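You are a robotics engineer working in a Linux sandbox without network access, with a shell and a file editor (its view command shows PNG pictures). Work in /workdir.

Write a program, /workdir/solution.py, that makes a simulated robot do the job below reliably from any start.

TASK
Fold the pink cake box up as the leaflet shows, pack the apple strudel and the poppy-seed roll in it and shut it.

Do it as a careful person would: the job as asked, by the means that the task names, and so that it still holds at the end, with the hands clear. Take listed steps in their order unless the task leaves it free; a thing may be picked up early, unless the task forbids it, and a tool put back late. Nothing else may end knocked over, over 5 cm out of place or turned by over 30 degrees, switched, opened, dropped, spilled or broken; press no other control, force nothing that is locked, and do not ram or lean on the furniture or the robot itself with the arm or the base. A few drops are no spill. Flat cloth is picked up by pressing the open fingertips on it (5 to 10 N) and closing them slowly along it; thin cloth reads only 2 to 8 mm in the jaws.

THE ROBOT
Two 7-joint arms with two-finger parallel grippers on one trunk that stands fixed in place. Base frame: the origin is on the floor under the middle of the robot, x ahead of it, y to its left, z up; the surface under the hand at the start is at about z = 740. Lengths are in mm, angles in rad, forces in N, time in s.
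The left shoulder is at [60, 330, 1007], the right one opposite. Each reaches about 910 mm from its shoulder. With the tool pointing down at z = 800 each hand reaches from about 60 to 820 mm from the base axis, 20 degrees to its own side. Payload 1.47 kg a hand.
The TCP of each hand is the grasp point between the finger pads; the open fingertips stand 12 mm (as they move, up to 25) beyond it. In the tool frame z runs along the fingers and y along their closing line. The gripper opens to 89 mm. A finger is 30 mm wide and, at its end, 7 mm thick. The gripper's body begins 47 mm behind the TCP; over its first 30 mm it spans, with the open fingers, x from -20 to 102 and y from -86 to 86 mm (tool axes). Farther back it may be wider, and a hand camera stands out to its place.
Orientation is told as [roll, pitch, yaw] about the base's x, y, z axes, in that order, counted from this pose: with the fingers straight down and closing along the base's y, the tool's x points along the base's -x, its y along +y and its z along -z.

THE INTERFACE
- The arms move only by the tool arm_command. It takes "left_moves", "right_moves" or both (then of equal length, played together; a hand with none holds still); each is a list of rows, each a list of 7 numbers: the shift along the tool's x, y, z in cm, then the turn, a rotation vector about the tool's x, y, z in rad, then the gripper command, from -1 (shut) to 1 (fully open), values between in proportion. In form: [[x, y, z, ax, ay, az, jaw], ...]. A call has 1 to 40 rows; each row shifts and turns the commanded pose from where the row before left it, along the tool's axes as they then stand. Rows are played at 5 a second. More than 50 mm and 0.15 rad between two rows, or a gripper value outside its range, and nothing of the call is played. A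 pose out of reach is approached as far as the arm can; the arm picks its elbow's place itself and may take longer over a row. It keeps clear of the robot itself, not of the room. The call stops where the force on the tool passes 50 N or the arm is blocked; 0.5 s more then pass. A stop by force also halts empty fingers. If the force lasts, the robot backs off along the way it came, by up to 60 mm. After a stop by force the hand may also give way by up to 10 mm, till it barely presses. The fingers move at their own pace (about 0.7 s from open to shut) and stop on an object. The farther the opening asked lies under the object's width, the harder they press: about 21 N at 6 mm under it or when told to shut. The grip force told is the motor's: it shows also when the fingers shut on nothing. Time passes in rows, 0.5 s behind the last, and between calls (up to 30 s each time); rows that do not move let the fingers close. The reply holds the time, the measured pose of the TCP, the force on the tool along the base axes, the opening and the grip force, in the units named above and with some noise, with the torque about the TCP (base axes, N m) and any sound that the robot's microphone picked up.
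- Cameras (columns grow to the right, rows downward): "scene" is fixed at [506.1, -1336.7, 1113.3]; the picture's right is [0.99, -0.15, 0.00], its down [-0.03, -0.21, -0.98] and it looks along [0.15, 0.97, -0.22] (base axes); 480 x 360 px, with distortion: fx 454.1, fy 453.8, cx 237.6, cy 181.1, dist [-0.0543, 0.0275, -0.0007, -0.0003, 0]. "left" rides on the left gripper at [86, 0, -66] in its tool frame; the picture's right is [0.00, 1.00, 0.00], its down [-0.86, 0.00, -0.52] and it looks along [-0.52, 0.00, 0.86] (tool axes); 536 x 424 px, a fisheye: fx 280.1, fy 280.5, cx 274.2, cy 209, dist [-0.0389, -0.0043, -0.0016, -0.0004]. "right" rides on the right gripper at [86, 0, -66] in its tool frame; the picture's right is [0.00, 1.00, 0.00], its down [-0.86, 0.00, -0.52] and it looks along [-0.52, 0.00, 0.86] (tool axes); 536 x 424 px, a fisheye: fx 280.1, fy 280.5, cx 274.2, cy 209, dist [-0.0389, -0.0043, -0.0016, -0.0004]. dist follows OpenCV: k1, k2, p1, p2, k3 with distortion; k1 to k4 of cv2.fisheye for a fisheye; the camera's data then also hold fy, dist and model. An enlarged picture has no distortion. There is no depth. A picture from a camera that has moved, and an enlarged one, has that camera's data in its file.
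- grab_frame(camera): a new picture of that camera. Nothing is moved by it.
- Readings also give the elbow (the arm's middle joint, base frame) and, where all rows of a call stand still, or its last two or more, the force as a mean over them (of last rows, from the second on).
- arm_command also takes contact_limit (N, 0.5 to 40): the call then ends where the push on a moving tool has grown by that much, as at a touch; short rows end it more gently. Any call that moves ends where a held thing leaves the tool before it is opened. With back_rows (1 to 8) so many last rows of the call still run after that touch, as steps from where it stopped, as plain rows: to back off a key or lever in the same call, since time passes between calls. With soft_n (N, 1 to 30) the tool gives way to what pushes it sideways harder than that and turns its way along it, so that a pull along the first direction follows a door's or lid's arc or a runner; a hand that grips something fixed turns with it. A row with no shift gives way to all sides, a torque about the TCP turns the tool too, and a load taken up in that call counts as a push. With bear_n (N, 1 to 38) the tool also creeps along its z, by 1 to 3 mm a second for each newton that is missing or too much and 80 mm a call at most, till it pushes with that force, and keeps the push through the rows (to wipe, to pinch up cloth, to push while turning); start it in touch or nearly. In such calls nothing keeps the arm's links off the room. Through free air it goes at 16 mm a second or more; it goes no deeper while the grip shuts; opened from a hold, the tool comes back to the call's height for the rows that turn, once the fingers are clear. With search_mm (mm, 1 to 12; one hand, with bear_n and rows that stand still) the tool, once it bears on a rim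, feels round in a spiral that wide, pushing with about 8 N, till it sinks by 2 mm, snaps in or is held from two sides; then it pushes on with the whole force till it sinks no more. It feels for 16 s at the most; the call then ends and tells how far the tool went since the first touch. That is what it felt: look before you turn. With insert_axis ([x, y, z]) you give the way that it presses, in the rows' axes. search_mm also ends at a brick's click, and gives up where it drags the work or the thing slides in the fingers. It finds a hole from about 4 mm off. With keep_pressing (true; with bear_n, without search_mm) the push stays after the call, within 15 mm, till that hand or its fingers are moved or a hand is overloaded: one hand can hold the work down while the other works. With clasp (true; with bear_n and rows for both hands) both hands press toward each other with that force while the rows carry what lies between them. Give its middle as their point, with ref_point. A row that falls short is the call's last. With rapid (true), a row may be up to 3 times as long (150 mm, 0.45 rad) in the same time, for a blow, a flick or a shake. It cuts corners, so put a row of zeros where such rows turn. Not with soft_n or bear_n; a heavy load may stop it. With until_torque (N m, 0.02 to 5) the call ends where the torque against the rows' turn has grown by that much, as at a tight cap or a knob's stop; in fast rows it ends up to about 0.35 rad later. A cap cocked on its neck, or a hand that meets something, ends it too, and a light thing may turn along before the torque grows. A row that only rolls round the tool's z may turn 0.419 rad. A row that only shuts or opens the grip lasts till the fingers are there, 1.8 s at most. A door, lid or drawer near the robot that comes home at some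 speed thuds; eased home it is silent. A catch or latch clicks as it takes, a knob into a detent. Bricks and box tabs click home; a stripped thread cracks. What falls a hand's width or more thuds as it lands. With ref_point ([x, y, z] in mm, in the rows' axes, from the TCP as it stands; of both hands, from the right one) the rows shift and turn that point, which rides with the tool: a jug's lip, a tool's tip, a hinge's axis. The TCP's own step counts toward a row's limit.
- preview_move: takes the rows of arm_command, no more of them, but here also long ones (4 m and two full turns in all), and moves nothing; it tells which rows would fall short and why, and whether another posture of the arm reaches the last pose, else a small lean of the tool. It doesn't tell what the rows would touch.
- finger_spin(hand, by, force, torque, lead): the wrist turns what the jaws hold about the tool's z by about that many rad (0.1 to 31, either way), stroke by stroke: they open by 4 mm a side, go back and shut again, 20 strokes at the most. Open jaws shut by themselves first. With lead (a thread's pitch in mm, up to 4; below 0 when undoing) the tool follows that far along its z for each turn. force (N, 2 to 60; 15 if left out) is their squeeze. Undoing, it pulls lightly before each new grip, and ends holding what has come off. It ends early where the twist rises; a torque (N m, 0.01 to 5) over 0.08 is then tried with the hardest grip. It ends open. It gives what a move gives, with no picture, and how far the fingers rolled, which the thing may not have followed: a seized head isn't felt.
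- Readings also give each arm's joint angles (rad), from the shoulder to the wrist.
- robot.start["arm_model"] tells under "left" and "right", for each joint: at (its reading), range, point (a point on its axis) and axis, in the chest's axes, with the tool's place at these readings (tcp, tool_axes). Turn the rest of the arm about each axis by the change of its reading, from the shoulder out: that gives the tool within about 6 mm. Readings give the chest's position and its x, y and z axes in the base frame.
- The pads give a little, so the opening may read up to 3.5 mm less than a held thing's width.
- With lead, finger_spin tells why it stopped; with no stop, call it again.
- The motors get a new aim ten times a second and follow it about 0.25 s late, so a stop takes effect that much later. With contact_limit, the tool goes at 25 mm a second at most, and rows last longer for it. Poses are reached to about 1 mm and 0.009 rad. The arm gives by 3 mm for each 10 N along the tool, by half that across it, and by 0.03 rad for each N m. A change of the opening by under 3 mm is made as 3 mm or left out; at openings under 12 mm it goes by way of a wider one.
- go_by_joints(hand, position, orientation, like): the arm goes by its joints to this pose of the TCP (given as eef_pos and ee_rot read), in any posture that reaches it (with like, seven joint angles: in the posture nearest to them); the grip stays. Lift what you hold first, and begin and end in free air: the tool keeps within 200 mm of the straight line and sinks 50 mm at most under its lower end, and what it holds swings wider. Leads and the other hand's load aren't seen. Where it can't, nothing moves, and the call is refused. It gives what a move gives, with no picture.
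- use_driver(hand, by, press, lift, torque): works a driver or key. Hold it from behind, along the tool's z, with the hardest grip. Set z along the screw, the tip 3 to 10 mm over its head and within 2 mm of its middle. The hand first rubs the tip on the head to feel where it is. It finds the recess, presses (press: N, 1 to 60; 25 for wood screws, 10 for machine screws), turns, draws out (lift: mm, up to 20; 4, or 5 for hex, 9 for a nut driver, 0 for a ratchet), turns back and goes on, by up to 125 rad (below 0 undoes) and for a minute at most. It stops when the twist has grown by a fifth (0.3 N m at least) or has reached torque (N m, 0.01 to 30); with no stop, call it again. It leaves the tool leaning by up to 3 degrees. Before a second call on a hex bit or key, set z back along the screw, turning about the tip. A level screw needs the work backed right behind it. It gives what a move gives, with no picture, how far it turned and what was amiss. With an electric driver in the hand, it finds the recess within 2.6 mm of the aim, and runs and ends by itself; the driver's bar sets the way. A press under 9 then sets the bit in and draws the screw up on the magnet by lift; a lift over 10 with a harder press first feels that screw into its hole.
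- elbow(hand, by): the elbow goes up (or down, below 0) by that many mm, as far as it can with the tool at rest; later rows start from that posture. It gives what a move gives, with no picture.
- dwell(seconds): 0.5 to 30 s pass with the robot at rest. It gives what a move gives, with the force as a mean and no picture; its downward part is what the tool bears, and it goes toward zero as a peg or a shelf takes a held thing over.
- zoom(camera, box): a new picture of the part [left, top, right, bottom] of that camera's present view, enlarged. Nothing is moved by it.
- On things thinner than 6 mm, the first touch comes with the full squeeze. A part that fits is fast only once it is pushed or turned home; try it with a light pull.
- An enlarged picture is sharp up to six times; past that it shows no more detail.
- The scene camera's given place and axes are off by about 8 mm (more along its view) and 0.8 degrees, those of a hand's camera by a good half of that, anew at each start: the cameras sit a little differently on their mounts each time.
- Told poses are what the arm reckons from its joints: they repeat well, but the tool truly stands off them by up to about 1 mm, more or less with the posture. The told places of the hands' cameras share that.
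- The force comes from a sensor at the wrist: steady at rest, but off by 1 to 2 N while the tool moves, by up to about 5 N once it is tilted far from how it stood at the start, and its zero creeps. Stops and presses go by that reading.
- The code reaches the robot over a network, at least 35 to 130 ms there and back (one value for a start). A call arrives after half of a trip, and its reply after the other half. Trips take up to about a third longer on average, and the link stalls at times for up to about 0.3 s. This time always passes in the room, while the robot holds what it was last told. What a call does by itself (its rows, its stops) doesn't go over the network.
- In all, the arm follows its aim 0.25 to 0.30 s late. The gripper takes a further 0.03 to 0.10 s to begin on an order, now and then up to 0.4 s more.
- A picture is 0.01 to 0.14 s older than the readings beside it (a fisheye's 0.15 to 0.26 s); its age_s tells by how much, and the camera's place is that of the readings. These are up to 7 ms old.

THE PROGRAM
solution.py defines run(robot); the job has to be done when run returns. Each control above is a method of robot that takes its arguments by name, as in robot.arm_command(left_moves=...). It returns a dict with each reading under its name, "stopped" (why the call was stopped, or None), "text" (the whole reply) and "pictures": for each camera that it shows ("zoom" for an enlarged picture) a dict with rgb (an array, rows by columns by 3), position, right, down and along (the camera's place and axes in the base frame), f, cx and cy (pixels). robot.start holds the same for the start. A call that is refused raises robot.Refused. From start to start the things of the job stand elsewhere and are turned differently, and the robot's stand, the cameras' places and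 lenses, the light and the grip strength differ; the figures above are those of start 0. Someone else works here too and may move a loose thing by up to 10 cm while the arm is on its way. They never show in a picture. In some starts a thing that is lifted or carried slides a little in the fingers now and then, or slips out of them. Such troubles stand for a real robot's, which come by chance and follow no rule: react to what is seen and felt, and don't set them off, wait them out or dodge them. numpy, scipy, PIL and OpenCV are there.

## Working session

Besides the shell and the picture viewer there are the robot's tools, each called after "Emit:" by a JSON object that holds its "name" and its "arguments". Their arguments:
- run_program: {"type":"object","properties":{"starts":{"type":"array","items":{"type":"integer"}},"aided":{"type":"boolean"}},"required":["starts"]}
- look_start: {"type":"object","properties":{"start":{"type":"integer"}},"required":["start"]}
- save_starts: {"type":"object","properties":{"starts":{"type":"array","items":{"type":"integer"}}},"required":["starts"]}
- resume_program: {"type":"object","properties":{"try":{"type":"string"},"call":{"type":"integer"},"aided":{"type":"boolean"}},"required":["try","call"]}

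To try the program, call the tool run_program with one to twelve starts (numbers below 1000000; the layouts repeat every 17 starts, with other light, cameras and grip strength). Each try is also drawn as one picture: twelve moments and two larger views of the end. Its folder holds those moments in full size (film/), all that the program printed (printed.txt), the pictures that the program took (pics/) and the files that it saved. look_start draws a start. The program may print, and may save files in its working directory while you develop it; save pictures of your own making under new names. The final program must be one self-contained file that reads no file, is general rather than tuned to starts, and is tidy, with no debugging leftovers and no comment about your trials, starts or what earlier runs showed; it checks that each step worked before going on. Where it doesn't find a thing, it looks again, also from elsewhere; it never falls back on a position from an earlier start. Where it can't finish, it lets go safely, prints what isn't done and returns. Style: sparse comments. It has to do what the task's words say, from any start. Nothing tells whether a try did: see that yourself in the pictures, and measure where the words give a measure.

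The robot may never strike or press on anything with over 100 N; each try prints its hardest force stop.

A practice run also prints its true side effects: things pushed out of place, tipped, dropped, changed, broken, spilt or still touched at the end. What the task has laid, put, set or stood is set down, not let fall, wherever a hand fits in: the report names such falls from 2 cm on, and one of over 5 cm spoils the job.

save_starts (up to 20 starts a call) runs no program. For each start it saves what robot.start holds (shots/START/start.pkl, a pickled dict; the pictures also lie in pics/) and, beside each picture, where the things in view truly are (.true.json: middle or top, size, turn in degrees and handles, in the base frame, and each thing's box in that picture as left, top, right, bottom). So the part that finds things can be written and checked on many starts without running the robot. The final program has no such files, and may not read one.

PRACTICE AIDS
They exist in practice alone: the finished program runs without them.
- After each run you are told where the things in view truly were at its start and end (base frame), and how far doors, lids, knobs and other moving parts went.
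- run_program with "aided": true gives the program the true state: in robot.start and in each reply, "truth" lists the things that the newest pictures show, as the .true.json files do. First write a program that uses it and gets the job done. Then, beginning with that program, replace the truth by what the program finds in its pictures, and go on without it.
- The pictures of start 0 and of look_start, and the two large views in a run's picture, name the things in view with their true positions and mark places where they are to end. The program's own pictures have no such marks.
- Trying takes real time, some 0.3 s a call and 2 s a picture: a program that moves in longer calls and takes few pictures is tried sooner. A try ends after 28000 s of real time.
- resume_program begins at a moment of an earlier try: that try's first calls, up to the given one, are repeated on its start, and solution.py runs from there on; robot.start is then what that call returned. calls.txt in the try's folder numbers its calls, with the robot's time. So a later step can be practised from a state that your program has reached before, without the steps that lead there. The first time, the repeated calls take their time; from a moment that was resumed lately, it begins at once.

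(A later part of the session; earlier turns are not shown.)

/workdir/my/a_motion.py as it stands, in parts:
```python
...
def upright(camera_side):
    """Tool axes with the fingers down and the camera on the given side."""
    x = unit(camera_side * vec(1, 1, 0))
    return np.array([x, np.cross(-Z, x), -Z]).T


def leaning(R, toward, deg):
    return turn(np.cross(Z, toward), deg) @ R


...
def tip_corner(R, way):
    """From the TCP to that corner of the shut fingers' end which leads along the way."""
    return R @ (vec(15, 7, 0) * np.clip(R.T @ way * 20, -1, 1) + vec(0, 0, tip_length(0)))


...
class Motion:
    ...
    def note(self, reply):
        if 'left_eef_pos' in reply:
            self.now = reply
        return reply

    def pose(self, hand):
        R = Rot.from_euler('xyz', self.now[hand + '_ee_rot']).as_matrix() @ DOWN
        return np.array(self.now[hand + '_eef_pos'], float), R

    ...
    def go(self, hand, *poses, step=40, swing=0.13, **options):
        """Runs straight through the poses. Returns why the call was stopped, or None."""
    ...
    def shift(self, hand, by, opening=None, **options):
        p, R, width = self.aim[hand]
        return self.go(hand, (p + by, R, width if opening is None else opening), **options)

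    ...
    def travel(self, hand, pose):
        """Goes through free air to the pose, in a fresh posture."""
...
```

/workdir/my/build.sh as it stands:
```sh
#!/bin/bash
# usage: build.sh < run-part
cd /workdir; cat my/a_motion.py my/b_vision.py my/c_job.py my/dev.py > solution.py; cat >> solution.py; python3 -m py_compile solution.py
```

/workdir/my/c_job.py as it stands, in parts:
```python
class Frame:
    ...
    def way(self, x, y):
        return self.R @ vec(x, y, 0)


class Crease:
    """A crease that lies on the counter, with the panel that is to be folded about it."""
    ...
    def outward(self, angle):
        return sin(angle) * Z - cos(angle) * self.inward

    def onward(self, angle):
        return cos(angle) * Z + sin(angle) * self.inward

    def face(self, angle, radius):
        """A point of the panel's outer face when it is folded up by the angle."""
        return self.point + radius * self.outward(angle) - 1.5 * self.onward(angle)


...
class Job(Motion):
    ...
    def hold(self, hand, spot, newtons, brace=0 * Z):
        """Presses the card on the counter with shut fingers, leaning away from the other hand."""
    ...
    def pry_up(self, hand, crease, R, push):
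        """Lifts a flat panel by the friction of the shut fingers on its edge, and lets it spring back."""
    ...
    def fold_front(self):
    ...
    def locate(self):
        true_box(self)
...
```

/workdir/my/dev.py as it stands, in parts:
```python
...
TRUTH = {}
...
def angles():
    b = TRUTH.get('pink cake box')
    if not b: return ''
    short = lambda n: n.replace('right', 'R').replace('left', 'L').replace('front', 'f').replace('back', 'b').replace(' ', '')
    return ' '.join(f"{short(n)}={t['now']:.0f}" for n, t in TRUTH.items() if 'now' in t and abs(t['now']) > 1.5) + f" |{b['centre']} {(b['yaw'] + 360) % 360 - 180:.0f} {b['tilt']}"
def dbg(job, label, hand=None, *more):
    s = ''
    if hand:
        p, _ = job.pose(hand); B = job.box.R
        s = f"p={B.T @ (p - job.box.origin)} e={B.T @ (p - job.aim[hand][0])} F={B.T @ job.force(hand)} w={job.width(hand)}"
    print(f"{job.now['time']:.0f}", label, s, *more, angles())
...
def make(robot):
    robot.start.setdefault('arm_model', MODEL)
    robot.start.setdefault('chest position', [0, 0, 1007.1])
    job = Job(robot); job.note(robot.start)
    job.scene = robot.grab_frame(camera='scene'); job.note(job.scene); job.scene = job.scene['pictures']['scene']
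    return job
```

Emit:
{"name": "run_program", "arguments": {"starts": [8], "aided": true}}

```text
start 8: the program ran to its end; ended at 115 s after 52 calls; force stops 0; side effects: cake box is still touched; picture: runs/030_start8/film.png
truly, at the start (base frame, mm): pink cake box middle [637.0, -379.0, 741.0], turned 139.0 degrees; apple strudel middle [598.0, 17.0, 769.0], turned 93.0 degrees; pink cake box inside top [636.0, -380.0, 743.0], turned 139.0 degrees; poppy-seed roll middle [594.0, 101.0, 769.0], turned 93.0 degrees; cooling board middle [596.0, 59.0, 747.0], turned 93.0 degrees; pink cake box right back ear middle [471.0, -394.0, 741.0], turned to 0.0 degrees (shut 90.0, open 0.0); pink cake box right side middle [550.0, -303.0, 741.0], turned to 0.0 degrees (shut 90.0, open 0.0); pink cake box right lid wing middle [401.0, -491.0, 741.0], turned to 0.0 degrees (shut 90.0, open 0.0); pink cake box back wall middle [558.0, -470.0, 741.0], turned to -0.0 degrees (shut 90.0, open 0.0); pink cake box right front ear middle [630.0, -210.0, 741.0], turned to -0.0 degrees (shut 90.0, open 0.0); pink cake box lid middle [483.0, -558.0, 741.0], turned to 0.0 degrees (shut 90.0, open 0.0); pink cake box front wall middle [716.0, -287.0, 741.0], turned to -0.0 degrees (shut 90.0, open 0.0)
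truly, at the end (base frame, mm): pink cake box middle [556.0, -269.0, 741.0], turned 169.0 degrees; apple strudel middle [598.0, 17.0, 769.0], turned 93.0 degrees; pink cake box inside top [555.0, -271.0, 743.0], turned 169.0 degrees; poppy-seed roll middle [594.0, 101.0, 769.0], turned 93.0 degrees; pink cake box back wall middle [533.0, -387.0, 741.0], turned to 0.2 degrees (shut 90.0, open 0.0); pink cake box right back ear middle [464.0, -351.0, 773.0], turned to 80.5 degrees (shut 90.0, open 0.0); pink cake box left back ear middle [613.0, -379.0, 774.0], turned to 81.3 degrees (shut 90.0, open 0.0); pink cake box right front ear middle [503.0, -159.0, 774.0], turned to 79.9 degrees (shut 90.0, open 0.0); pink cake box right side middle [458.0, -250.0, 764.0], turned to 70.0 degrees (shut 90.0, open 0.0); pink cake box left side middle [655.0, -288.0, 764.0], turned to 66.1 degrees (shut 90.0, open 0.0); pink cake box front wall middle [579.0, -150.0, 742.0], turned to 0.0 degrees (shut 90.0, open 0.0); pink cake box wall top middle [584.0, -123.0, 742.0], turned to 0.0 degrees (shut 90.0, open 0.0); pink cake box inner wall middle [589.0, -97.0, 742.0], turned to 0.0 degrees (shut 90.0, open 0.0); pink cake box left front ear middle [648.0, -186.0, 775.0], turned to 79.7 degrees (shut 90.0, open 0.0); pink cake box lid middle [511.0, -501.0, 742.0], turned to -0.2 degrees (shut 90.0, open 0.0); pink cake box left lid wing middle [614.0, -524.0, 742.0], turned to 1.2 degrees (shut 90.0, open 0.0)
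truly, parts that move: pink cake box right back ear turns from 90 (shut) to 0 (open) degrees: 0 at the start, -26.5 to 157.1 on the way, 80.5 at the end; pink cake box right side turns from 90 (shut) to 0 (open) degrees: 0 at the start, 0 to 147.1 on the way, 70 at the end; pink cake box right lid wing turns from 90 (shut) to 0 (open) degrees: 0 at the start, 0 to 0.9 on the way, 0.8 at the end; pink cake box back wall turns from 90 (shut) to 0 (open) degrees: -0 at the start, -0 to 0.2 on the way, 0.2 at the end; pink cake box right front ear turns from 90 (shut) to 0 (open) degrees: -0 at the start, -26.5 to 154.8 on the way, 79.9 at the end; pink cake box lid turns from 90 (shut) to 0 (open) degrees: 0 at the start, -0.2 to 0 on the way, -0.2 at the end; pink cake box front wall turns from 90 (shut) to 0 (open) degrees: -0 at the start, -0 to -0 on the way, 0 at the end; pink cake box left back ear turns from 90 (shut) to 0 (open) degrees: 0 at the start, -19.6 to 156.6 on the way, 81.3 at the end
.5] F=[ 5.   1.6 25.6] w=0.0 True  |[555.0, -269.0, 741.0] -12 0
41 pushed p=[-142.    23.3   28.1] e=[-9.   0.9 -3.9] F=[-12.6   1.5   0.1] w=0.0  |[555.0, -269.0, 741.0] -12 0
42 pushed p=[-140.6   22.4   27.8] e=[-11.3   0.5  -4.2] F=[-16.9   0.4   1.8] w=0.0  |[556.0, -269.0, 741.0] -11 0
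45 pried p=[-116.    22.1   68. ] e=[-4.3 -0.   2. ] F=[-11.8  -1.7  10.4] w=0.0 5.1 Rside=60 |[557.0, -270.0, 741.0] -11 0
50 over p=[-57.7 -40.6  49.5] e=[-2.   1.7  7.4] F=[-10.8   2.3  20.3] w=0.0 Rbear=-26 Rside=147 Rfear=-26 |[557.0, -270.0, 741.0] -11 0
52 folded  Rbear=-12 Rside=74 Rfear=-12 |[557.0, -270.0, 741.0] -11 0
62 hold p=[-26.1  42.3  30.8] e=[ 1.8 -8.2 24.1] F=[-8.4  1.4 25.8] w=0.0 True Rbear=-12 Rside=74 Rfear=-12 |[555.0, -269.0, 741.0] -11 0
64 pushed p=[139.4  23.2  29.2] e=[ 8.6 -2.4  5.1] F=[14.9 -0.2 -0.1] w=0.0 Rbear=-12 Rside=74 Rfear=-12 Lside=2 |[556.0, -270.0, 741.0] -11 0
67 pried p=[114.2  23.1  68.3] e=[ 9.1 -2.2 12.5] F=[11.6 -1.3 10.5] w=0.0 3.8 Rbear=-12 Rside=74 Rfear=-12 Lside=61 |[555.0, -270.0, 741.0] -11 0
72 over p=[ 57.7 -41.5  51.7] e=[ 9.8 -0.4 15.6] F=[ 7.4  0.4 16. ] w=0.0 Rbear=-12 Rside=74 Rfear=-12 Lbear=-20 Lside=144 Lfear=-20 |[555.0, -270.0, 741.0] -11 0
74 folded  Rbear=-12 Rside=74 Rfear=-12 Lbear=-8 Lside=73 Lfear=-8 |[556.0, -270.0, 741.0] -11 0
80 ear p=[ 71.1 -64.1  45.4] e=[-0.1 -0.1 -1. ] F=[-0.6 -0.1  0.5] w=0.0 Rbear=-12 Rside=74 Rfear=-12 Lbear=157 Lside=69 Lfear=-8 |[556.0, -270.0, 741.0] -11 0
82 ear done  Rbear=-12 Rside=74 Rfear=-12 Lbear=81 Lside=69 Lfear=-8 |[556.0, -270.0, 741.0] -11 0
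88 ear p=[-71.1 -62.7  45.6] e=[ 0.1  1.3 -0.8] F=[ 0.4 -0.2  0.6] w=0.0 Rbear=157 Rside=70 Rfear=-12 Lbear=81 Lside=69 Lfear=-8 |[556.0, -270.0, 741.0] -11 0
90 ear done  Rbear=80 Rside=70 Rfear=-12 Lbear=81 Lside=69 Lfear=-8 |[556.0, -270.0, 741.0] -11 0
98 hold p=[  0.2 -54.4  30.3] e=[ 6.5 -1.3 15.6] F=[-2.  -1.8 26. ] w=0.0 True Rbear=80 Rside=70 Rfear=-12 Lbear=81 Lside=69 Lfear=-8 |[556.0, -269.0, 741.0] -11 0
105 ear p=[58.3 70.8 43.3] e=[0.6 0.4 0.5] F=[-0.5  0.3  0.8] w=0.0 Rbear=80 Rside=70 Rfear=-12 Lbear=81 Lside=66 Lfear=151 |[556.0, -269.0, 741.0] -11 0
107 ear done  Rbear=80 Rside=70 Rfear=-12 Lbear=81 Lside=66 Lfear=80 |[556.0, -269.0, 741.0] -11 0
113 ear p=[-66.2  65.6  45.9] e=[ 0.6 -0.1 -0.5] F=[0.5 0.3 0.5] w=0.0 Rbear=80 Rside=70 Rfear=155 Lbear=81 Lside=66 Lfear=80 |[556.0, -269.0, 741.0] -11 0
115 ear done  Rbear=80 Rside=70 Rfear=80 Lbear=81 Lside=66 Lfear=80 |[556.0, -269.0, 741.0] -11 0
```

```bash
cd /workdir; head -9 runs/030_start8/printed.txt | cut -c1-150; tail -2 runs/030_start8/calls.txt
```

```text
10 dragged p=[-86.8 -69.4   7.8] e=[ 1.3 -0.5  2.8] F=[ 1.5 -2.3  7. ] w=83.7  |[604.0, -308.0, 741.0] -31 0
  STOP stopped in row 3 (right hand): the held thing left the tool; the commanded pose is now the measured one
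12 drag   |[604.0, -308.0, 742.0] -31 0
19 dragged p=[-32.  -98.2   9.5] e=[ 1.7 -0.9  3.8] F=[ 1.7 -2.5  6.7] w=84.0  |[575.0, -281.0, 741.0] -21 0
  STOP stopped in row 3 (right hand): the held thing left the tool; the commanded pose is now the measured one
20 drag   |[575.0, -281.0, 742.0] -21 0
26 dragged p=[ -11.4 -105.9    9.3] e=[ 1.7 -0.7  3.3] F=[ 0.4 -2.7  6.6] w=83.7  |[555.0, -269.0, 741.0] -12 0
27 drag   |[555.0, -269.0, 742.0] -12 0
38 hold p=[32.4 43.9 30.7] e=[12.1 -2.3 30.5] F=[ 5.   1.6 25.6] w=0.0 True  |[555.0, -269.0, 741.0] -12 0
51 114.6 s arm_command
52 114.6 s zoom
```

View /workdir/runs/030_start8/c.png

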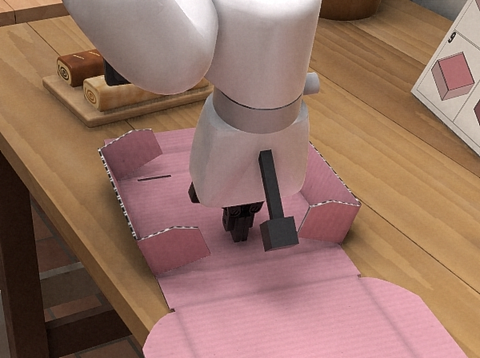

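```bash
cd /workdir; python3 - <<'EOF'
s=open('my/dev.py').read()
s=s.replace("""    short = lambda""","""    if not hasattr(angles, 'last'): angles.last = {}
    new = {n: round(t['now']) for n, t in TRUTH.items() if 'now' in t}
    changed = [n for n in new if abs(new[n] - angles.last.get(n, 0)) > 1]
    angles.last.update({n: new[n] for n in changed})
    short = lambda""")
s=s.replace("if 'now' in t and abs(t['now']) > 1.5)","if n in changed)")
s=s.replace("""f" |{b['centre']} {(b['yaw'] + 360) % 360 - 180:.0f} {b['tilt']}\"""","""f" |{b['centre'][0]:.0f} {b['centre'][1]:.0f} {(b['yaw'] + 360) % 360 - 180:.0f}" + (f" z={b['centre'][2]} tilt={b['tilt']}" if b['tilt'] or b['centre'][2] > 742 else '')""")
s+='''def sheet(names, out='sheet'):
    ims = [Image.open(n + '.png') for n in names]
    M = Image.new('RGB', (480 * min(len(ims), 3), 360 * ((len(ims) + 2) // 3)))
    for k, im in enumerate(ims): M.paste(im.resize((480, 360)), (k % 3 * 480, k // 3 * 360))
    M.save(out + '.png')
'''
open('my/dev.py','w').write(s)
EOF
my/build.sh <<'EOF'
def run(robot):
    job=make(robot); job.locate()
    job.fold_front(); sheet(['f1','f2','f3','f4'])
EOF
```

```text
(no output)
```

Emit:
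{"name": "resume_program", "arguments": {"try": "030_start8", "call": 51, "aided": true}}

```text
start 8: the program crashed; ended at 126 s after 7 calls; force stops 0; side effects: cake box is still touched; picture: runs/031_start8/film.png
truly, at the start (base frame, mm): pink cake box middle [637.0, -379.0, 741.0], turned 139.0 degrees; apple strudel middle [598.0, 17.0, 769.0], turned 93.0 degrees; pink cake box inside top [636.0, -380.0, 743.0], turned 139.0 degrees; poppy-seed roll middle [594.0, 101.0, 769.0], turned 93.0 degrees; cooling board middle [596.0, 59.0, 747.0], turned 93.0 degrees; pink cake box right back ear middle [471.0, -394.0, 741.0], turned to 0.0 degrees (shut 90.0, open 0.0); pink cake box right side middle [550.0, -303.0, 741.0], turned to 0.0 degrees (shut 90.0, open 0.0); pink cake box right lid wing middle [401.0, -491.0, 741.0], turned to 0.0 degrees (shut 90.0, open 0.0); pink cake box back wall middle [558.0, -470.0, 741.0], turned to -0.0 degrees (shut 90.0, open 0.0); pink cake box right front ear middle [630.0, -210.0, 741.0], turned to -0.0 degrees (shut 90.0, open 0.0); pink cake box lid middle [483.0, -558.0, 741.0], turned to 0.0 degrees (shut 90.0, open 0.0); pink cake box front wall middle [716.0, -287.0, 741.0], turned to -0.0 degrees (shut 90.0, open 0.0)
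truly, at the end (base frame, mm): pink cake box middle [556.0, -269.0, 741.0], turned 169.0 degrees; apple strudel middle [598.0, 17.0, 769.0], turned 93.0 degrees; pink cake box inside top [555.0, -271.0, 743.0], turned 169.0 degrees; poppy-seed roll middle [594.0, 101.0, 769.0], turned 93.0 degrees; pink cake box back wall middle [533.0, -388.0, 741.0], turned to 0.2 degrees (shut 90.0, open 0.0); pink cake box right back ear middle [464.0, -351.0, 773.0], turned to 80.5 degrees (shut 90.0, open 0.0); pink cake box left back ear middle [613.0, -379.0, 774.0], turned to 81.3 degrees (shut 90.0, open 0.0); pink cake box right front ear middle [503.0, -159.0, 774.0], turned to 79.9 degrees (shut 90.0, open 0.0); pink cake box front wall middle [579.0, -151.0, 742.0], turned to 0.8 degrees (shut 90.0, open 0.0); pink cake box left front ear middle [648.0, -187.0, 775.0], turned to 79.6 degrees (shut 90.0, open 0.0); pink cake box wall top middle [584.0, -124.0, 742.0], turned to -0.9 degrees (shut 90.0, open 0.0); pink cake box right side middle [458.0, -250.0, 764.0], turned to 70.0 degrees (shut 90.0, open 0.0); pink cake box left side middle [655.0, -288.0, 764.0], turned to 66.1 degrees (shut 90.0, open 0.0); pink cake box inner wall middle [589.0, -97.0, 742.0], turned to -0.8 degrees (shut 90.0, open 0.0); pink cake box lid middle [511.0, -501.0, 742.0], turned to -0.2 degrees (shut 90.0, open 0.0); pink cake box left lid wing middle [614.0, -524.0, 742.0], turned to 1.2 degrees (shut 90.0, open 0.0)
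truly, parts that move: pink cake box right back ear turns from 90 (shut) to 0 (open) degrees: 0 at the start, -26.5 to 157.1 on the way, 80.5 at the end; pink cake box right side turns from 90 (shut) to 0 (open) degrees: 0 at the start, 0 to 147.1 on the way, 70 at the end; pink cake box right lid wing turns from 90 (shut) to 0 (open) degrees: 0 at the start, 0 to 0.9 on the way, 0.8 at the end; pink cake box back wall turns from 90 (shut) to 0 (open) degrees: -0 at the start, -0 to 0.2 on the way, 0.2 at the end; pink cake box right front ear turns from 90 (shut) to 0 (open) degrees: -0 at the start, -26.5 to 154.8 on the way, 79.9 at the end; pink cake box lid turns from 90 (shut) to 0 (open) degrees: 0 at the start, -0.2 to 0 on the way, -0.2 at the end; pink cake box front wall turns from 90 (shut) to 0 (open) degrees: -0 at the start, -0 to 0.8 on the way, 0.8 at the end; pink cake box left back ear turns from 90 (shut) to 0 (open) degrees: 0 at the start, -19.6 to 156.6 on the way, 81.3 at the end
118 pushed p=[  0.5 200.6  24.6] e=[ 2.8  9.5 -1.3] F=[ 0.2 11.   2. ] w=0.0 Rbear=80 Lbear=81 Rfear=80 Rside=70 Lside=66 Lfear=80 |556 -269 -11
119 pushed p=[  0.4 200.6  24.5] e=[ 2.3  8.  -1.7] F=[0.6 9.1 1.7] w=0.0  |556 -269 -11
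122 pried p=[ -3.1 145.1 108. ] e=[0.2 0.  0.3] F=[-0.1  0.1  0.1] w=0.0 12.3  |556 -269 -11
  ! left hand out of reach, approached as far as the arm can: row 7 (row 7: the arm is stretched; short by 22.0 mm and 0.0 rad) [[0.78, 1.25, -0.03, 0.41, -0.04, 1.53, 0.58]]
Traceback (most recent call last):
  File "solution.py", line 439, in run
    job.fold_front(); sheet(['f1','f2','f3','f4'])
    ~~~~~~~~~~~~~~^^
  File "solution.py", line 354, in fold_front
    self.go('left', *path)
    ~~~~~~~^^^^^^^^^^^^^^^
  File "solution.py", line 154, in go
    raise Failed(f'the {hand} hand fell short of a pose')
<run_path>.Failed: the left hand fell short of a pose
```

```bash
cd /workdir; my/build.sh <<'EOF'
def run(robot):
    job=make(robot); job.locate(); self=job; hand='left'; push=9
    inward = self.box.way(0, -1)
    R = leaning(leaning(upright(self.box.way(1, 0)), self.box.way(-1,0), 20), inward, 5)
    crease = Crease(self.box.at(0, 96.5, 0), inward, 100)
    self.travel('left', (self.box.at(0, 205, 140), R, 0))
    corner, length = tip_corner(R, crease.inward - 2 * Z), crease.length
    at = partial(self.tip_at, hand, R, corner)
    def pry(a, share=1.0):
        force = share * (push * crease.outward(a) - min(a / 12, 1) * 255 / length * crease.onward(a))
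        return at(crease.face(a, length - share * push / 5), force)
    start, edge = crease.face(0, length + 7), crease.face(0, length)
    self.go(hand, at(start + 110 * Z), at(start + 5 * Z), at(start, 1.5 * Z), at(edge, 2.5 * Z - 1.5 * crease.inward),
                at(edge, 2.5 * Z - 0.5 * push * crease.inward), pry(0), pry(0))
    for a in (0, 2, 4, 6, 9, 12, 15, 18, 22, 26, 32, 40, 50, 60):
        F = -self.force(hand); p, Rm = self.pose(hand)
        c = p + Rm @ R.T @ corner - crease.point
        th = np.degrees(np.arctan2(c[2] + 1.5, -c @ crease.inward)); felt = -F @ crease.outward(th)
        print(f"  {a} th={th:.1f} r={np.hypot(c[2] + 1.5, c @ crease.inward):.1f} R={felt:.1f} T={F @ crease.onward(th):.1f} A={F @ crease.along:.1f}", [TRUTH[n]['now'] for n in ('front wall','wall top','inner wall')])
        if felt < 2: break
        length -= 0.6 * (push - felt)
        self.go(hand, pry(a), pry(a))
EOF
```

```text
(no output)
```

Emit:
{"name": "resume_program", "arguments": {"try": "030_start8", "call": 51, "aided": true}}

```text
start 8: the program ran to its end; ended at 132 s after 15 calls; force stops 0; side effects: cake box is still touched; picture: runs/032_start8/film.png
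truly, at the start (base frame, mm): pink cake box middle [637.0, -379.0, 741.0], turned 139.0 degrees; apple strudel middle [598.0, 17.0, 769.0], turned 93.0 degrees; pink cake box inside top [636.0, -380.0, 743.0], turned 139.0 degrees; poppy-seed roll middle [594.0, 101.0, 769.0], turned 93.0 degrees; cooling board middle [596.0, 59.0, 747.0], turned 93.0 degrees; pink cake box right back ear middle [471.0, -394.0, 741.0], turned to 0.0 degrees (shut 90.0, open 0.0); pink cake box right side middle [550.0, -303.0, 741.0], turned to 0.0 degrees (shut 90.0, open 0.0); pink cake box right lid wing middle [401.0, -491.0, 741.0], turned to 0.0 degrees (shut 90.0, open 0.0); pink cake box back wall middle [558.0, -470.0, 741.0], turned to -0.0 degrees (shut 90.0, open 0.0); pink cake box right front ear middle [630.0, -210.0, 741.0], turned to -0.0 degrees (shut 90.0, open 0.0); pink cake box lid middle [483.0, -558.0, 741.0], turned to 0.0 degrees (shut 90.0, open 0.0); pink cake box front wall middle [716.0, -287.0, 741.0], turned to -0.0 degrees (shut 90.0, open 0.0)
truly, at the end (base frame, mm): pink cake box middle [556.0, -270.0, 741.0], turned 169.0 degrees; apple strudel middle [598.0, 17.0, 769.0], turned 93.0 degrees; pink cake box inside top [555.0, -271.0, 743.0], turned 169.0 degrees; poppy-seed roll middle [594.0, 101.0, 769.0], turned 93.0 degrees; pink cake box back wall middle [533.0, -388.0, 741.0], turned to 0.2 degrees (shut 90.0, open 0.0); pink cake box inner wall middle [589.0, -98.0, 742.0], turned to -1.6 degrees (shut 90.0, open 0.0); pink cake box right back ear middle [464.0, -351.0, 773.0], turned to 80.5 degrees (shut 90.0, open 0.0); pink cake box left back ear middle [613.0, -380.0, 774.0], turned to 81.3 degrees (shut 90.0, open 0.0);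 pink cake box wall top middle [584.0, -124.0, 742.0], turned to 3.1 degrees (shut 90.0, open 0.0); pink cake box front wall middle [579.0, -151.0, 741.0], turned to -0.0 degrees (shut 90.0, open 0.0); pink cake box left front ear middle [648.0, -187.0, 775.0], turned to 79.6 degrees (shut 90.0, open 0.0); pink cake box right side middle [458.0, -251.0, 764.0], turned to 70.0 degrees (shut 90.0, open 0.0); pink cake box left side middle [655.0, -289.0, 764.0], turned to 66.1 degrees (shut 90.0, open 0.0); pink cake box right front ear middle [503.0, -159.0, 774.0], turned to 79.9 degrees (shut 90.0, open 0.0); pink cake box lid middle [511.0, -502.0, 742.0], turned to -0.2 degrees (shut 90.0, open 0.0); cooling board middle [596.0, 59.0, 747.0], turned 93.0 degrees
truly, parts that move: pink cake box right back ear turns from 90 (shut) to 0 (open) degrees: 0 at the start, 0 to 80.5 on the way, 80.5 at the end; pink cake box right side turns from 90 (shut) to 0 (open) degrees: 0 at the start, 0 to 70 on the way, 70 at the end; pink cake box right lid wing turns from 90 (shut) to 0 (open) degrees: 0 at the start, 0 to 0 on the way, 0 at the end; pink cake box back wall turns from 90 (shut) to 0 (open) degrees: -0 at the start, -0 to 0.2 on the way, 0.2 at the end; pink cake box right front ear turns from 90 (shut) to 0 (open) degrees: -0 at the start, -0 to 79.9 on the way, 79.9 at the end; pink cake box lid turns from 90 (shut) to 0 (open) degrees: 0 at the start, -0.2 to 0 on the way, -0.2 at the end; pink cake box front wall turns from 90 (shut) to 0 (open) degrees: -0 at the start, -0 to 14.5 on the way, -0 at the end; pink cake box left back ear turns from 90 (shut) to 0 (open) degrees: 81.3 at the start, 81.3 to 81.3 on the way, 81.3 at the end
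  0 th=-0.2 r=99.2 R=11.6 T=-2.6 A=-0.9 [0.0, 0.0, 0.0]
  2 th=-0.2 r=99.1 R=9.7 T=-0.5 A=0.9 [0.0, 0.0, 0.0]
  4 th=1.7 r=99.2 R=8.8 T=-0.1 A=0.8 [0.9, 1.0, 0.9]
  6 th=3.9 r=99.0 R=8.3 T=0.4 A=1.0 [2.0, 2.3, 2.1]
  9 th=5.9 r=98.5 R=9.7 T=0.4 A=-0.6 [2.5, 3.8, 3.6]
  12 th=9.2 r=98.3 R=8.1 T=0.5 A=1.0 [4.5, 5.2, 4.8]
  15 th=12.3 r=97.8 R=9.2 T=0.6 A=-1.0 [5.4, 7.3, 6.8]
  18 th=15.9 r=97.2 R=7.0 T=0.7 A=0.6 [8.4, 7.9, 7.2]
  22 th=18.9 r=96.5 R=7.7 T=0.8 A=0.7 [9.5, 10.1, 9.2]
  26 th=22.2 r=96.1 R=7.9 T=1.4 A=0.7 [11.1, 11.7, 10.8]
  32 th=26.3 r=95.6 R=7.4 T=1.2 A=0.6 [13.4, 13.5, 12.4]
  40 th=32.4 r=93.8 R=7.0 T=1.6 A=0.3 [14.5, 19.8, 14.4]
  50 th=42.4 r=88.6 R=0.2 T=-0.1 A=-0.1 [-0.0, 3.1, -1.6]
```

```bash
cd /workdir; sed -n 14,32p runs/030_start8/calls.txt | tr '\n' ';'; my/build.sh <<'EOF'
def run(robot):
    job=make(robot); job.locate(); self=job; hand='right'; side=-1
    inward = self.box.way(-side, 0)
    R = leaning(leaning(upright(self.box.way(0, -1)), self.box.way(0, -1), 15), inward, 5)
    self.travel('right', (self.box.at(150 * side, -40, 140), R, 0))
    self.hold('left', (-30 * side, 45), 25, 7 * inward); self.locate()
    crease=Crease(self.box.at(91.5 * side, 15, 0), inward, 48)
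    at, length = partial(self.tip_at, hand, R, tip_corner(R, crease.inward - 2 * Z)), crease.length
    moved = self.box.way(0, -65) + self.pry_up(hand, crease, R, 15)
    def path(angle):
        path = [at(crease.face(25, length + 10) + moved - 12 * Z)]
        for a in np.linspace(25, angle, 12):
            point = crease.face(a, length) + 7 * R[:, 2] if a < 95 else crease.face(a, length - 7)
            way = crease.inward if a < 95 else crease.onward(a)
            path.append(at(point + moved, -np.interp(a, (25, 60, 138, 150), (0, 5, 5, 20)) * way))
        return path
    for angle, wait in ((135,0),(135,0),(135,20),(150,0),(162,0),(170,0)):
        P=path(angle); self.go(hand,*P,P[-1]); dbg(self,f'over {angle}',hand)
        if wait: self.note(robot.dwell(seconds=wait)); dbg(self,'dwelt',hand)
        self.go(hand,*P[-2:0:-1]); dbg(self,'rest', None, TRUTH['right side']['now'])
EOF
```

```text
14 33.7 s go_by_joints;15 35.3 s arm_command;16 37.5 s arm_command;17 38.5 s arm_command;18 41.1 s arm_command;19 42.2 s arm_command;20 44.8 s arm_command;21 46.2 s arm_command;22 49.8 s arm_command;23 51.8 s arm_command;24 53.5 s arm_command;25 55.2 s arm_command;26 57.1 s go_by_joints;27 58.4 s go_by_joints;28 60.6 s arm_command;29 61.5 s arm_command;30 64.1 s arm_command;31 66.7 s arm_command;32 68.1 s arm_command;
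```

Emit:
{"name": "resume_program", "arguments": {"try": "030_start8", "call": 11, "aided": true}}

```text
start 8: the program ran to its end; ended at 105 s after 25 calls; force stops 0; side effects: cake box is still touched; picture: runs/033_start8/film.png
truly, at the start (base frame, mm): pink cake box middle [637.0, -379.0, 741.0], turned 139.0 degrees; apple strudel middle [598.0, 17.0, 769.0], turned 93.0 degrees; pink cake box inside top [636.0, -380.0, 743.0], turned 139.0 degrees; poppy-seed roll middle [594.0, 101.0, 769.0], turned 93.0 degrees; cooling board middle [596.0, 59.0, 747.0], turned 93.0 degrees; pink cake box right back ear middle [471.0, -394.0, 741.0], turned to 0.0 degrees (shut 90.0, open 0.0); pink cake box right side middle [550.0, -303.0, 741.0], turned to 0.0 degrees (shut 90.0, open 0.0); pink cake box right lid wing middle [401.0, -491.0, 741.0], turned to 0.0 degrees (shut 90.0, open 0.0); pink cake box back wall middle [558.0, -470.0, 741.0], turned to -0.0 degrees (shut 90.0, open 0.0); pink cake box right front ear middle [630.0, -210.0, 741.0], turned to -0.0 degrees (shut 90.0, open 0.0); pink cake box lid middle [483.0, -558.0, 741.0], turned to 0.0 degrees (shut 90.0, open 0.0); pink cake box front wall middle [716.0, -287.0, 741.0], turned to -0.0 degrees (shut 90.0, open 0.0)
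truly, at the end (base frame, mm): pink cake box middle [555.0, -270.0, 741.0], turned 169.0 degrees; apple strudel middle [598.0, 17.0, 769.0], turned 93.0 degrees; pink cake box inside top [555.0, -272.0, 743.0], turned 169.0 degrees; poppy-seed roll middle [594.0, 101.0, 769.0], turned 93.0 degrees; pink cake box right side middle [466.0, -252.0, 766.0], turned to 90.3 degrees (shut 90.0, open 0.0); pink cake box right back ear middle [428.0, -362.0, 766.0], turned to -38.3 degrees (shut 90.0, open 0.0); pink cake box front wall middle [578.0, -151.0, 742.0], turned to 0.0 degrees (shut 90.0, open 0.0); pink cake box left side middle [669.0, -292.0, 742.0], turned to 0.6 degrees (shut 90.0, open 0.0); pink cake box wall top middle [584.0, -124.0, 742.0], turned to 0.0 degrees (shut 90.0, open 0.0); pink cake box left front ear middle [692.0, -172.0, 742.0], turned to -0.0 degrees (shut 90.0, open 0.0); pink cake box inner wall middle [589.0, -98.0, 742.0], turned to 0.0 degrees (shut 90.0, open 0.0); pink cake box right front ear middle [470.0, -135.0, 766.0], turned to -38.2 degrees (shut 90.0, open 0.0); pink cake box back wall middle [532.0, -388.0, 742.0], turned to 0.2 degrees (shut 90.0, open 0.0); pink cake box left back ear middle [646.0, -410.0, 742.0], turned to 0.6 degrees (shut 90.0, open 0.0); pink cake box right lid wing middle [406.0, -485.0, 742.0], turned to 0.8 degrees (shut 90.0, open 0.0); pink cake box lid middle [511.0, -502.0, 742.0], turned to -0.2 degrees (shut 90.0, open 0.0)
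truly, parts that move: pink cake box right back ear turns from 90 (shut) to 0 (open) degrees: 0 at the start, -78.9 to 0.6 on the way, -38.3 at the end; pink cake box right side turns from 90 (shut) to 0 (open) degrees: 0 at the start, 0 to 161.8 on the way, 90.3 at the end; pink cake box right lid wing turns from 90 (shut) to 0 (open) degrees: 0 at the start, 0 to 0.9 on the way, 0.8 at the end; pink cake box back wall turns from 90 (shut) to 0 (open) degrees: -0 at the start, -0 to 0.2 on the way, 0.2 at the end; pink cake box right front ear turns from 90 (shut) to 0 (open) degrees: -0 at the start, -78.8 to -0 on the way, -38.2 at the end; pink cake box lid turns from 90 (shut) to 0 (open) degrees: 0 at the start, -0.2 to 0 on the way, -0.2 at the end; pink cake box front wall turns from 90 (shut) to 0 (open) degrees: -0 at the start, -0 to -0 on the way, 0 at the end; pink cake box left back ear turns from 90 (shut) to 0 (open) degrees: 0 at the start, 0 to 0.6 on the way, 0.6 at the end
39 hold p=[32.  43.5 30.9] e=[12.6 -2.6 30.3] F=[ 6.   0.9 25. ] w=0.0 True  |555 -269 -12
41 pushed p=[-142.    22.9   28.2] e=[-8.9  0.5 -3.9] F=[-12.2   1.4   0. ] w=0.0  |555 -269 -12
42 pushed p=[-140.2   22.    27.7] e=[-11.2   0.   -4.3] F=[-17.1   0.5   2.3] w=0.0  |556 -270 -11
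43 pushed p=[-140.3   22.    27.7] e=[-9.9  0.  -4.3] F=[-15.    0.2   1.2] w=0.0  |556 -270 -11
46 pried p=[-118.1   21.9   66.3] e=[-5.3 -0.2  0.3] F=[-10.2  -0.4   6.9] w=0.0 5.4 Rside=57 |556 -270 -11
51 over 135 p=[-63.3 -41.3  58.6] e=[-1.9  0.8  0.1] F=[-4.1  1.2  3.6] w=0.0 Rside=135 |556 -270 -11
54 rest  27.8 Rside=28 |556 -270 -11
57 over 135 p=[-62.6 -41.8  59.5] e=[-1.2  0.2  0.9] F=[-4.4  0.6  3. ] w=0.0 Rside=135 |556 -270 -11
60 rest  28.0 Rside=28 |556 -270 -11
63 over 135 p=[-62.2 -41.5  59.6] e=[-0.8  0.5  1. ] F=[-4.4  0.7  3.3] w=0.0 Rbear=-2 Rside=135 Rfear=-2 |556 -270 -11
84 dwelt p=[-62.1 -41.8  59.5] e=[-0.6  0.2  0.9] F=[-4.1  0.2  3.2] w=0.0  |556 -270 -11
86 rest  80.8 Rside=81 |556 -270 -11
90 over 150 p=[-55.8 -41.8  51.5] e=[-1.8  0.5  6.5] F=[-11.    0.7  16.3] w=0.0 Rbear=-27 Rside=147 Rfear=-27 |556 -270 -11
93 rest  83.2 Rbear=-12 Rside=83 Rfear=-12 |556 -270 -11
96 over 162 p=[-51.8 -41.1  43.4] e=[1.3 0.9 8. ] F=[-6.5  0.8 16.1] w=0.0 Rbear=-73 Rside=160 Rfear=-73 |556 -270 -11
99 rest  86.9 Rbear=-35 Rside=87 Rfear=-35 |556 -270 -11
102 over 170 p=[-51.2 -41.8  41.8] e=[ 2.2 -0.1 13. ] F=[-10.4  -0.4  30.1] w=0.0 Rbear=-79 Rside=162 Rfear=-79 |555 -270 -11
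105 rest  90.3 Rbear=-38 Rside=90 Rfear=-38 |555 -270 -11
```

```bash
cd /workdir; my/build.sh <<'EOF'
def run(robot):
    job=make(robot); job.locate(); self=job; hand='right'; side=-1
    inward = self.box.way(-side, 0)
    R = leaning(leaning(upright(self.box.way(0, -1)), self.box.way(0, -1), 15), inward, 5)
    self.travel('right', (self.box.at(150 * side, -40, 140), R, 0))
    self.hold('left', (-30 * side, 45), 25, 7 * inward); self.locate()
    crease=Crease(self.box.at(91.5 * side, 15, 0), inward, 48)
    at, length = partial(self.tip_at, hand, R, tip_corner(R, crease.inward - 2 * Z)), crease.length
    moved = self.box.way(0, -65) + self.pry_up(hand, crease, R, 15)
    now=lambda: TRUTH['right side']['now']
    print('after pry', now()); self.shift(hand, -8*inward); print(now()); self.note(robot.dwell(seconds=3)); print(now())
    def path(angle):
        path = [at(crease.face(25, length + 10) + moved - 12 * Z)]
        for a in np.linspace(25, angle, 12):
            point = crease.face(a, length) + 7 * R[:, 2] if a < 95 else crease.face(a, length - 7)
            way = crease.inward if a < 95 else crease.onward(a)
            path.append(at(point + moved, -np.interp(a, (25, 60, 138, 150), (0, 5, 5, 20)) * way))
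        return path
    for angle, wait in ((135,0),(135,0.5),(135,1),(135,2),(135,4),(135,8),(135,16),(135,30),(135,30)):
        P=path(angle); self.go(hand,*P[3:],P[-1]) if wait else self.go(hand,*P,P[-1]); a=now(); F=self.force(hand)
        if wait: self.note(robot.dwell(seconds=wait))
        b=now(); F2=self.force(hand)
        self.go(hand,*P[-2:0:-2],P[0]); c=now(); F3=self.force(hand); self.note(robot.dwell(seconds=2)); print(wait, a, F, b, F2, 'rest', c, F3, now())
EOF
```

```text
(no output)
```

Emit:
{"name": "resume_program", "arguments": {"try": "030_start8", "call": 11, "aided": true}}

```text
start 8: the program ran to its end; ended at 215 s after 49 calls; force stops 0; side effects: cake box is still touched; picture: runs/034_start8/film.png
truly, at the start (base frame, mm): pink cake box middle [637.0, -379.0, 741.0], turned 139.0 degrees; apple strudel middle [598.0, 17.0, 769.0], turned 93.0 degrees; pink cake box inside top [636.0, -380.0, 743.0], turned 139.0 degrees; poppy-seed roll middle [594.0, 101.0, 769.0], turned 93.0 degrees; cooling board middle [596.0, 59.0, 747.0], turned 93.0 degrees; pink cake box right back ear middle [471.0, -394.0, 741.0], turned to 0.0 degrees (shut 90.0, open 0.0); pink cake box right side middle [550.0, -303.0, 741.0], turned to 0.0 degrees (shut 90.0, open 0.0); pink cake box right lid wing middle [401.0, -491.0, 741.0], turned to 0.0 degrees (shut 90.0, open 0.0); pink cake box back wall middle [558.0, -470.0, 741.0], turned to -0.0 degrees (shut 90.0, open 0.0); pink cake box right front ear middle [630.0, -210.0, 741.0], turned to -0.0 degrees (shut 90.0, open 0.0); pink cake box lid middle [483.0, -558.0, 741.0], turned to 0.0 degrees (shut 90.0, open 0.0); pink cake box front wall middle [716.0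, -287.0, 741.0], turned to -0.0 degrees (shut 90.0, open 0.0)
truly, at the end (base frame, mm): pink cake box middle [555.0, -271.0, 741.0], turned 170.0 degrees; apple strudel middle [598.0, 17.0, 769.0], turned 93.0 degrees; pink cake box inside top [554.0, -272.0, 743.0], turned 170.0 degrees; poppy-seed roll middle [594.0, 101.0, 769.0], turned 93.0 degrees; pink cake box right side middle [461.0, -253.0, 765.0], turned to 80.5 degrees (shut 90.0, open 0.0); pink cake box front wall middle [576.0, -152.0, 742.0], turned to 0.0 degrees (shut 90.0, open 0.0); pink cake box right back ear middle [438.0, -371.0, 765.0], turned to -1.3 degrees (shut 90.0, open 0.0); pink cake box left side middle [668.0, -291.0, 742.0], turned to 0.5 degrees (shut 90.0, open 0.0); pink cake box wall top middle [581.0, -125.0, 742.0], turned to 0.0 degrees (shut 90.0, open 0.0); pink cake box left front ear middle [690.0, -171.0, 742.0], turned to -0.0 degrees (shut 90.0, open 0.0); pink cake box inner wall middle [586.0, -98.0, 742.0], turned to -0.0 degrees (shut 90.0, open 0.0); pink cake box right front ear middle [482.0, -133.0, 765.0], turned to -1.3 degrees (shut 90.0, open 0.0); pink cake box back wall middle [533.0, -389.0, 741.0], turned to 0.0 degrees (shut 90.0, open 0.0); pink cake box left back ear middle [646.0, -410.0, 742.0], turned to 0.5 degrees (shut 90.0, open 0.0); pink cake box right lid wing middle [407.0, -487.0, 742.0], turned to 0.7 degrees (shut 90.0, open 0.0); pink cake box lid middle [512.0, -503.0, 742.0], turned to -0.0 degrees (shut 90.0, open 0.0)
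truly, parts that move: pink cake box right back ear turns from 90 (shut) to 0 (open) degrees: 0 at the start, -2.5 to 0.6 on the way, -1.3 at the end; pink cake box right side turns from 90 (shut) to 0 (open) degrees: 0 at the start, 0 to 135.6 on the way, 80.5 at the end; pink cake box right lid wing turns from 90 (shut) to 0 (open) degrees: 0 at the start, 0 to 0.9 on the way, 0.7 at the end; pink cake box back wall turns from 90 (shut) to 0 (open) degrees: -0 at the start, -0 to 0.1 on the way, 0 at the end; pink cake box right front ear turns from 90 (shut) to 0 (open) degrees: -0 at the start, -2.5 to -0 on the way, -1.3 at the end; pink cake box lid turns from 90 (shut) to 0 (open) degrees: 0 at the start, -0.1 to 0 on the way, -0 at the end; pink cake box front wall turns from 90 (shut) to 0 (open) degrees: -0 at the start, -0 to -0 on the way, 0 at the end; pink cake box left back ear turns from 90 (shut) to 0 (open) degrees: 0.6 at the start, 0.5 to 0.6 on the way, 0.5 at the end
39 hold p=[32.  43.5 30.9] e=[12.6 -2.6 30.3] F=[ 6.   0.9 25. ] w=0.0 True  |555 -269 -12
41 pushed p=[-142.    22.9   28.2] e=[-8.9  0.5 -3.9] F=[-12.2   1.4   0. ] w=0.0  |555 -269 -12
42 pushed p=[-140.2   22.    27.7] e=[-11.2   0.   -4.3] F=[-17.1   0.5   2.3] w=0.0  |556 -270 -11
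43 pushed p=[-140.3   22.    27.7] e=[-9.9  0.  -4.3] F=[-15.    0.2   1.2] w=0.0  |556 -270 -11
46 pried p=[-118.1   21.9   66.3] e=[-5.3 -0.2  0.3] F=[-10.2  -0.4   6.9] w=0.0 5.4 Rside=57 |556 -270 -11
after pry 25.6
25.6
25.6
0 134.2 [-2.8  2.6  3. ] 134.2 [-2.8  2.6  3. ] rest 51.5 [ 0.1 -0.2  0.3] 52.1
0.5 135.1 [-3.9  1.4  3. ] 135.2 [-3.9  1.4  2.9] rest 54.7 [ 0.  -0.1  0.3] 55.9
1 135.0 [-3.   2.1  3.2] 135.0 [-2.9  1.9  3.1] rest 56.2 [0.  0.1 0.7] 57.2
2 135.4 [-3.4  1.7  4.2] 135.6 [-3.1  1.6  4. ] rest 78.2 [ 0.  -0.2  0.4] 78.2
4 135.2 [-3.6  1.5  2.7] 135.2 [-3.5  1.2  2.5] rest 80.0 [-0.1 -0.2  0.4] 80.0
8 135.2 [-3.   1.9  3.3] 135.3 [-3.1  1.6  3.2] rest 80.4 [ 0.  -0.1  0.6] 80.4
16 135.2 [-3.3  1.6  2.8] 135.4 [-3.5  1.2  3. ] rest 80.4 [-0.1 -0.1  0.6] 80.4
30 135.3 [-3.5  1.2  3.2] 135.4 [-3.6  0.6  3. ] rest 80.5 [-0.2 -0.2  0.3] 80.5
30 135.2 [-3.6  1.7  3. ] 135.3 [-2.9  0.8  2.7] rest 80.5 [-0.1 -0.2  0.5] 80.5
```

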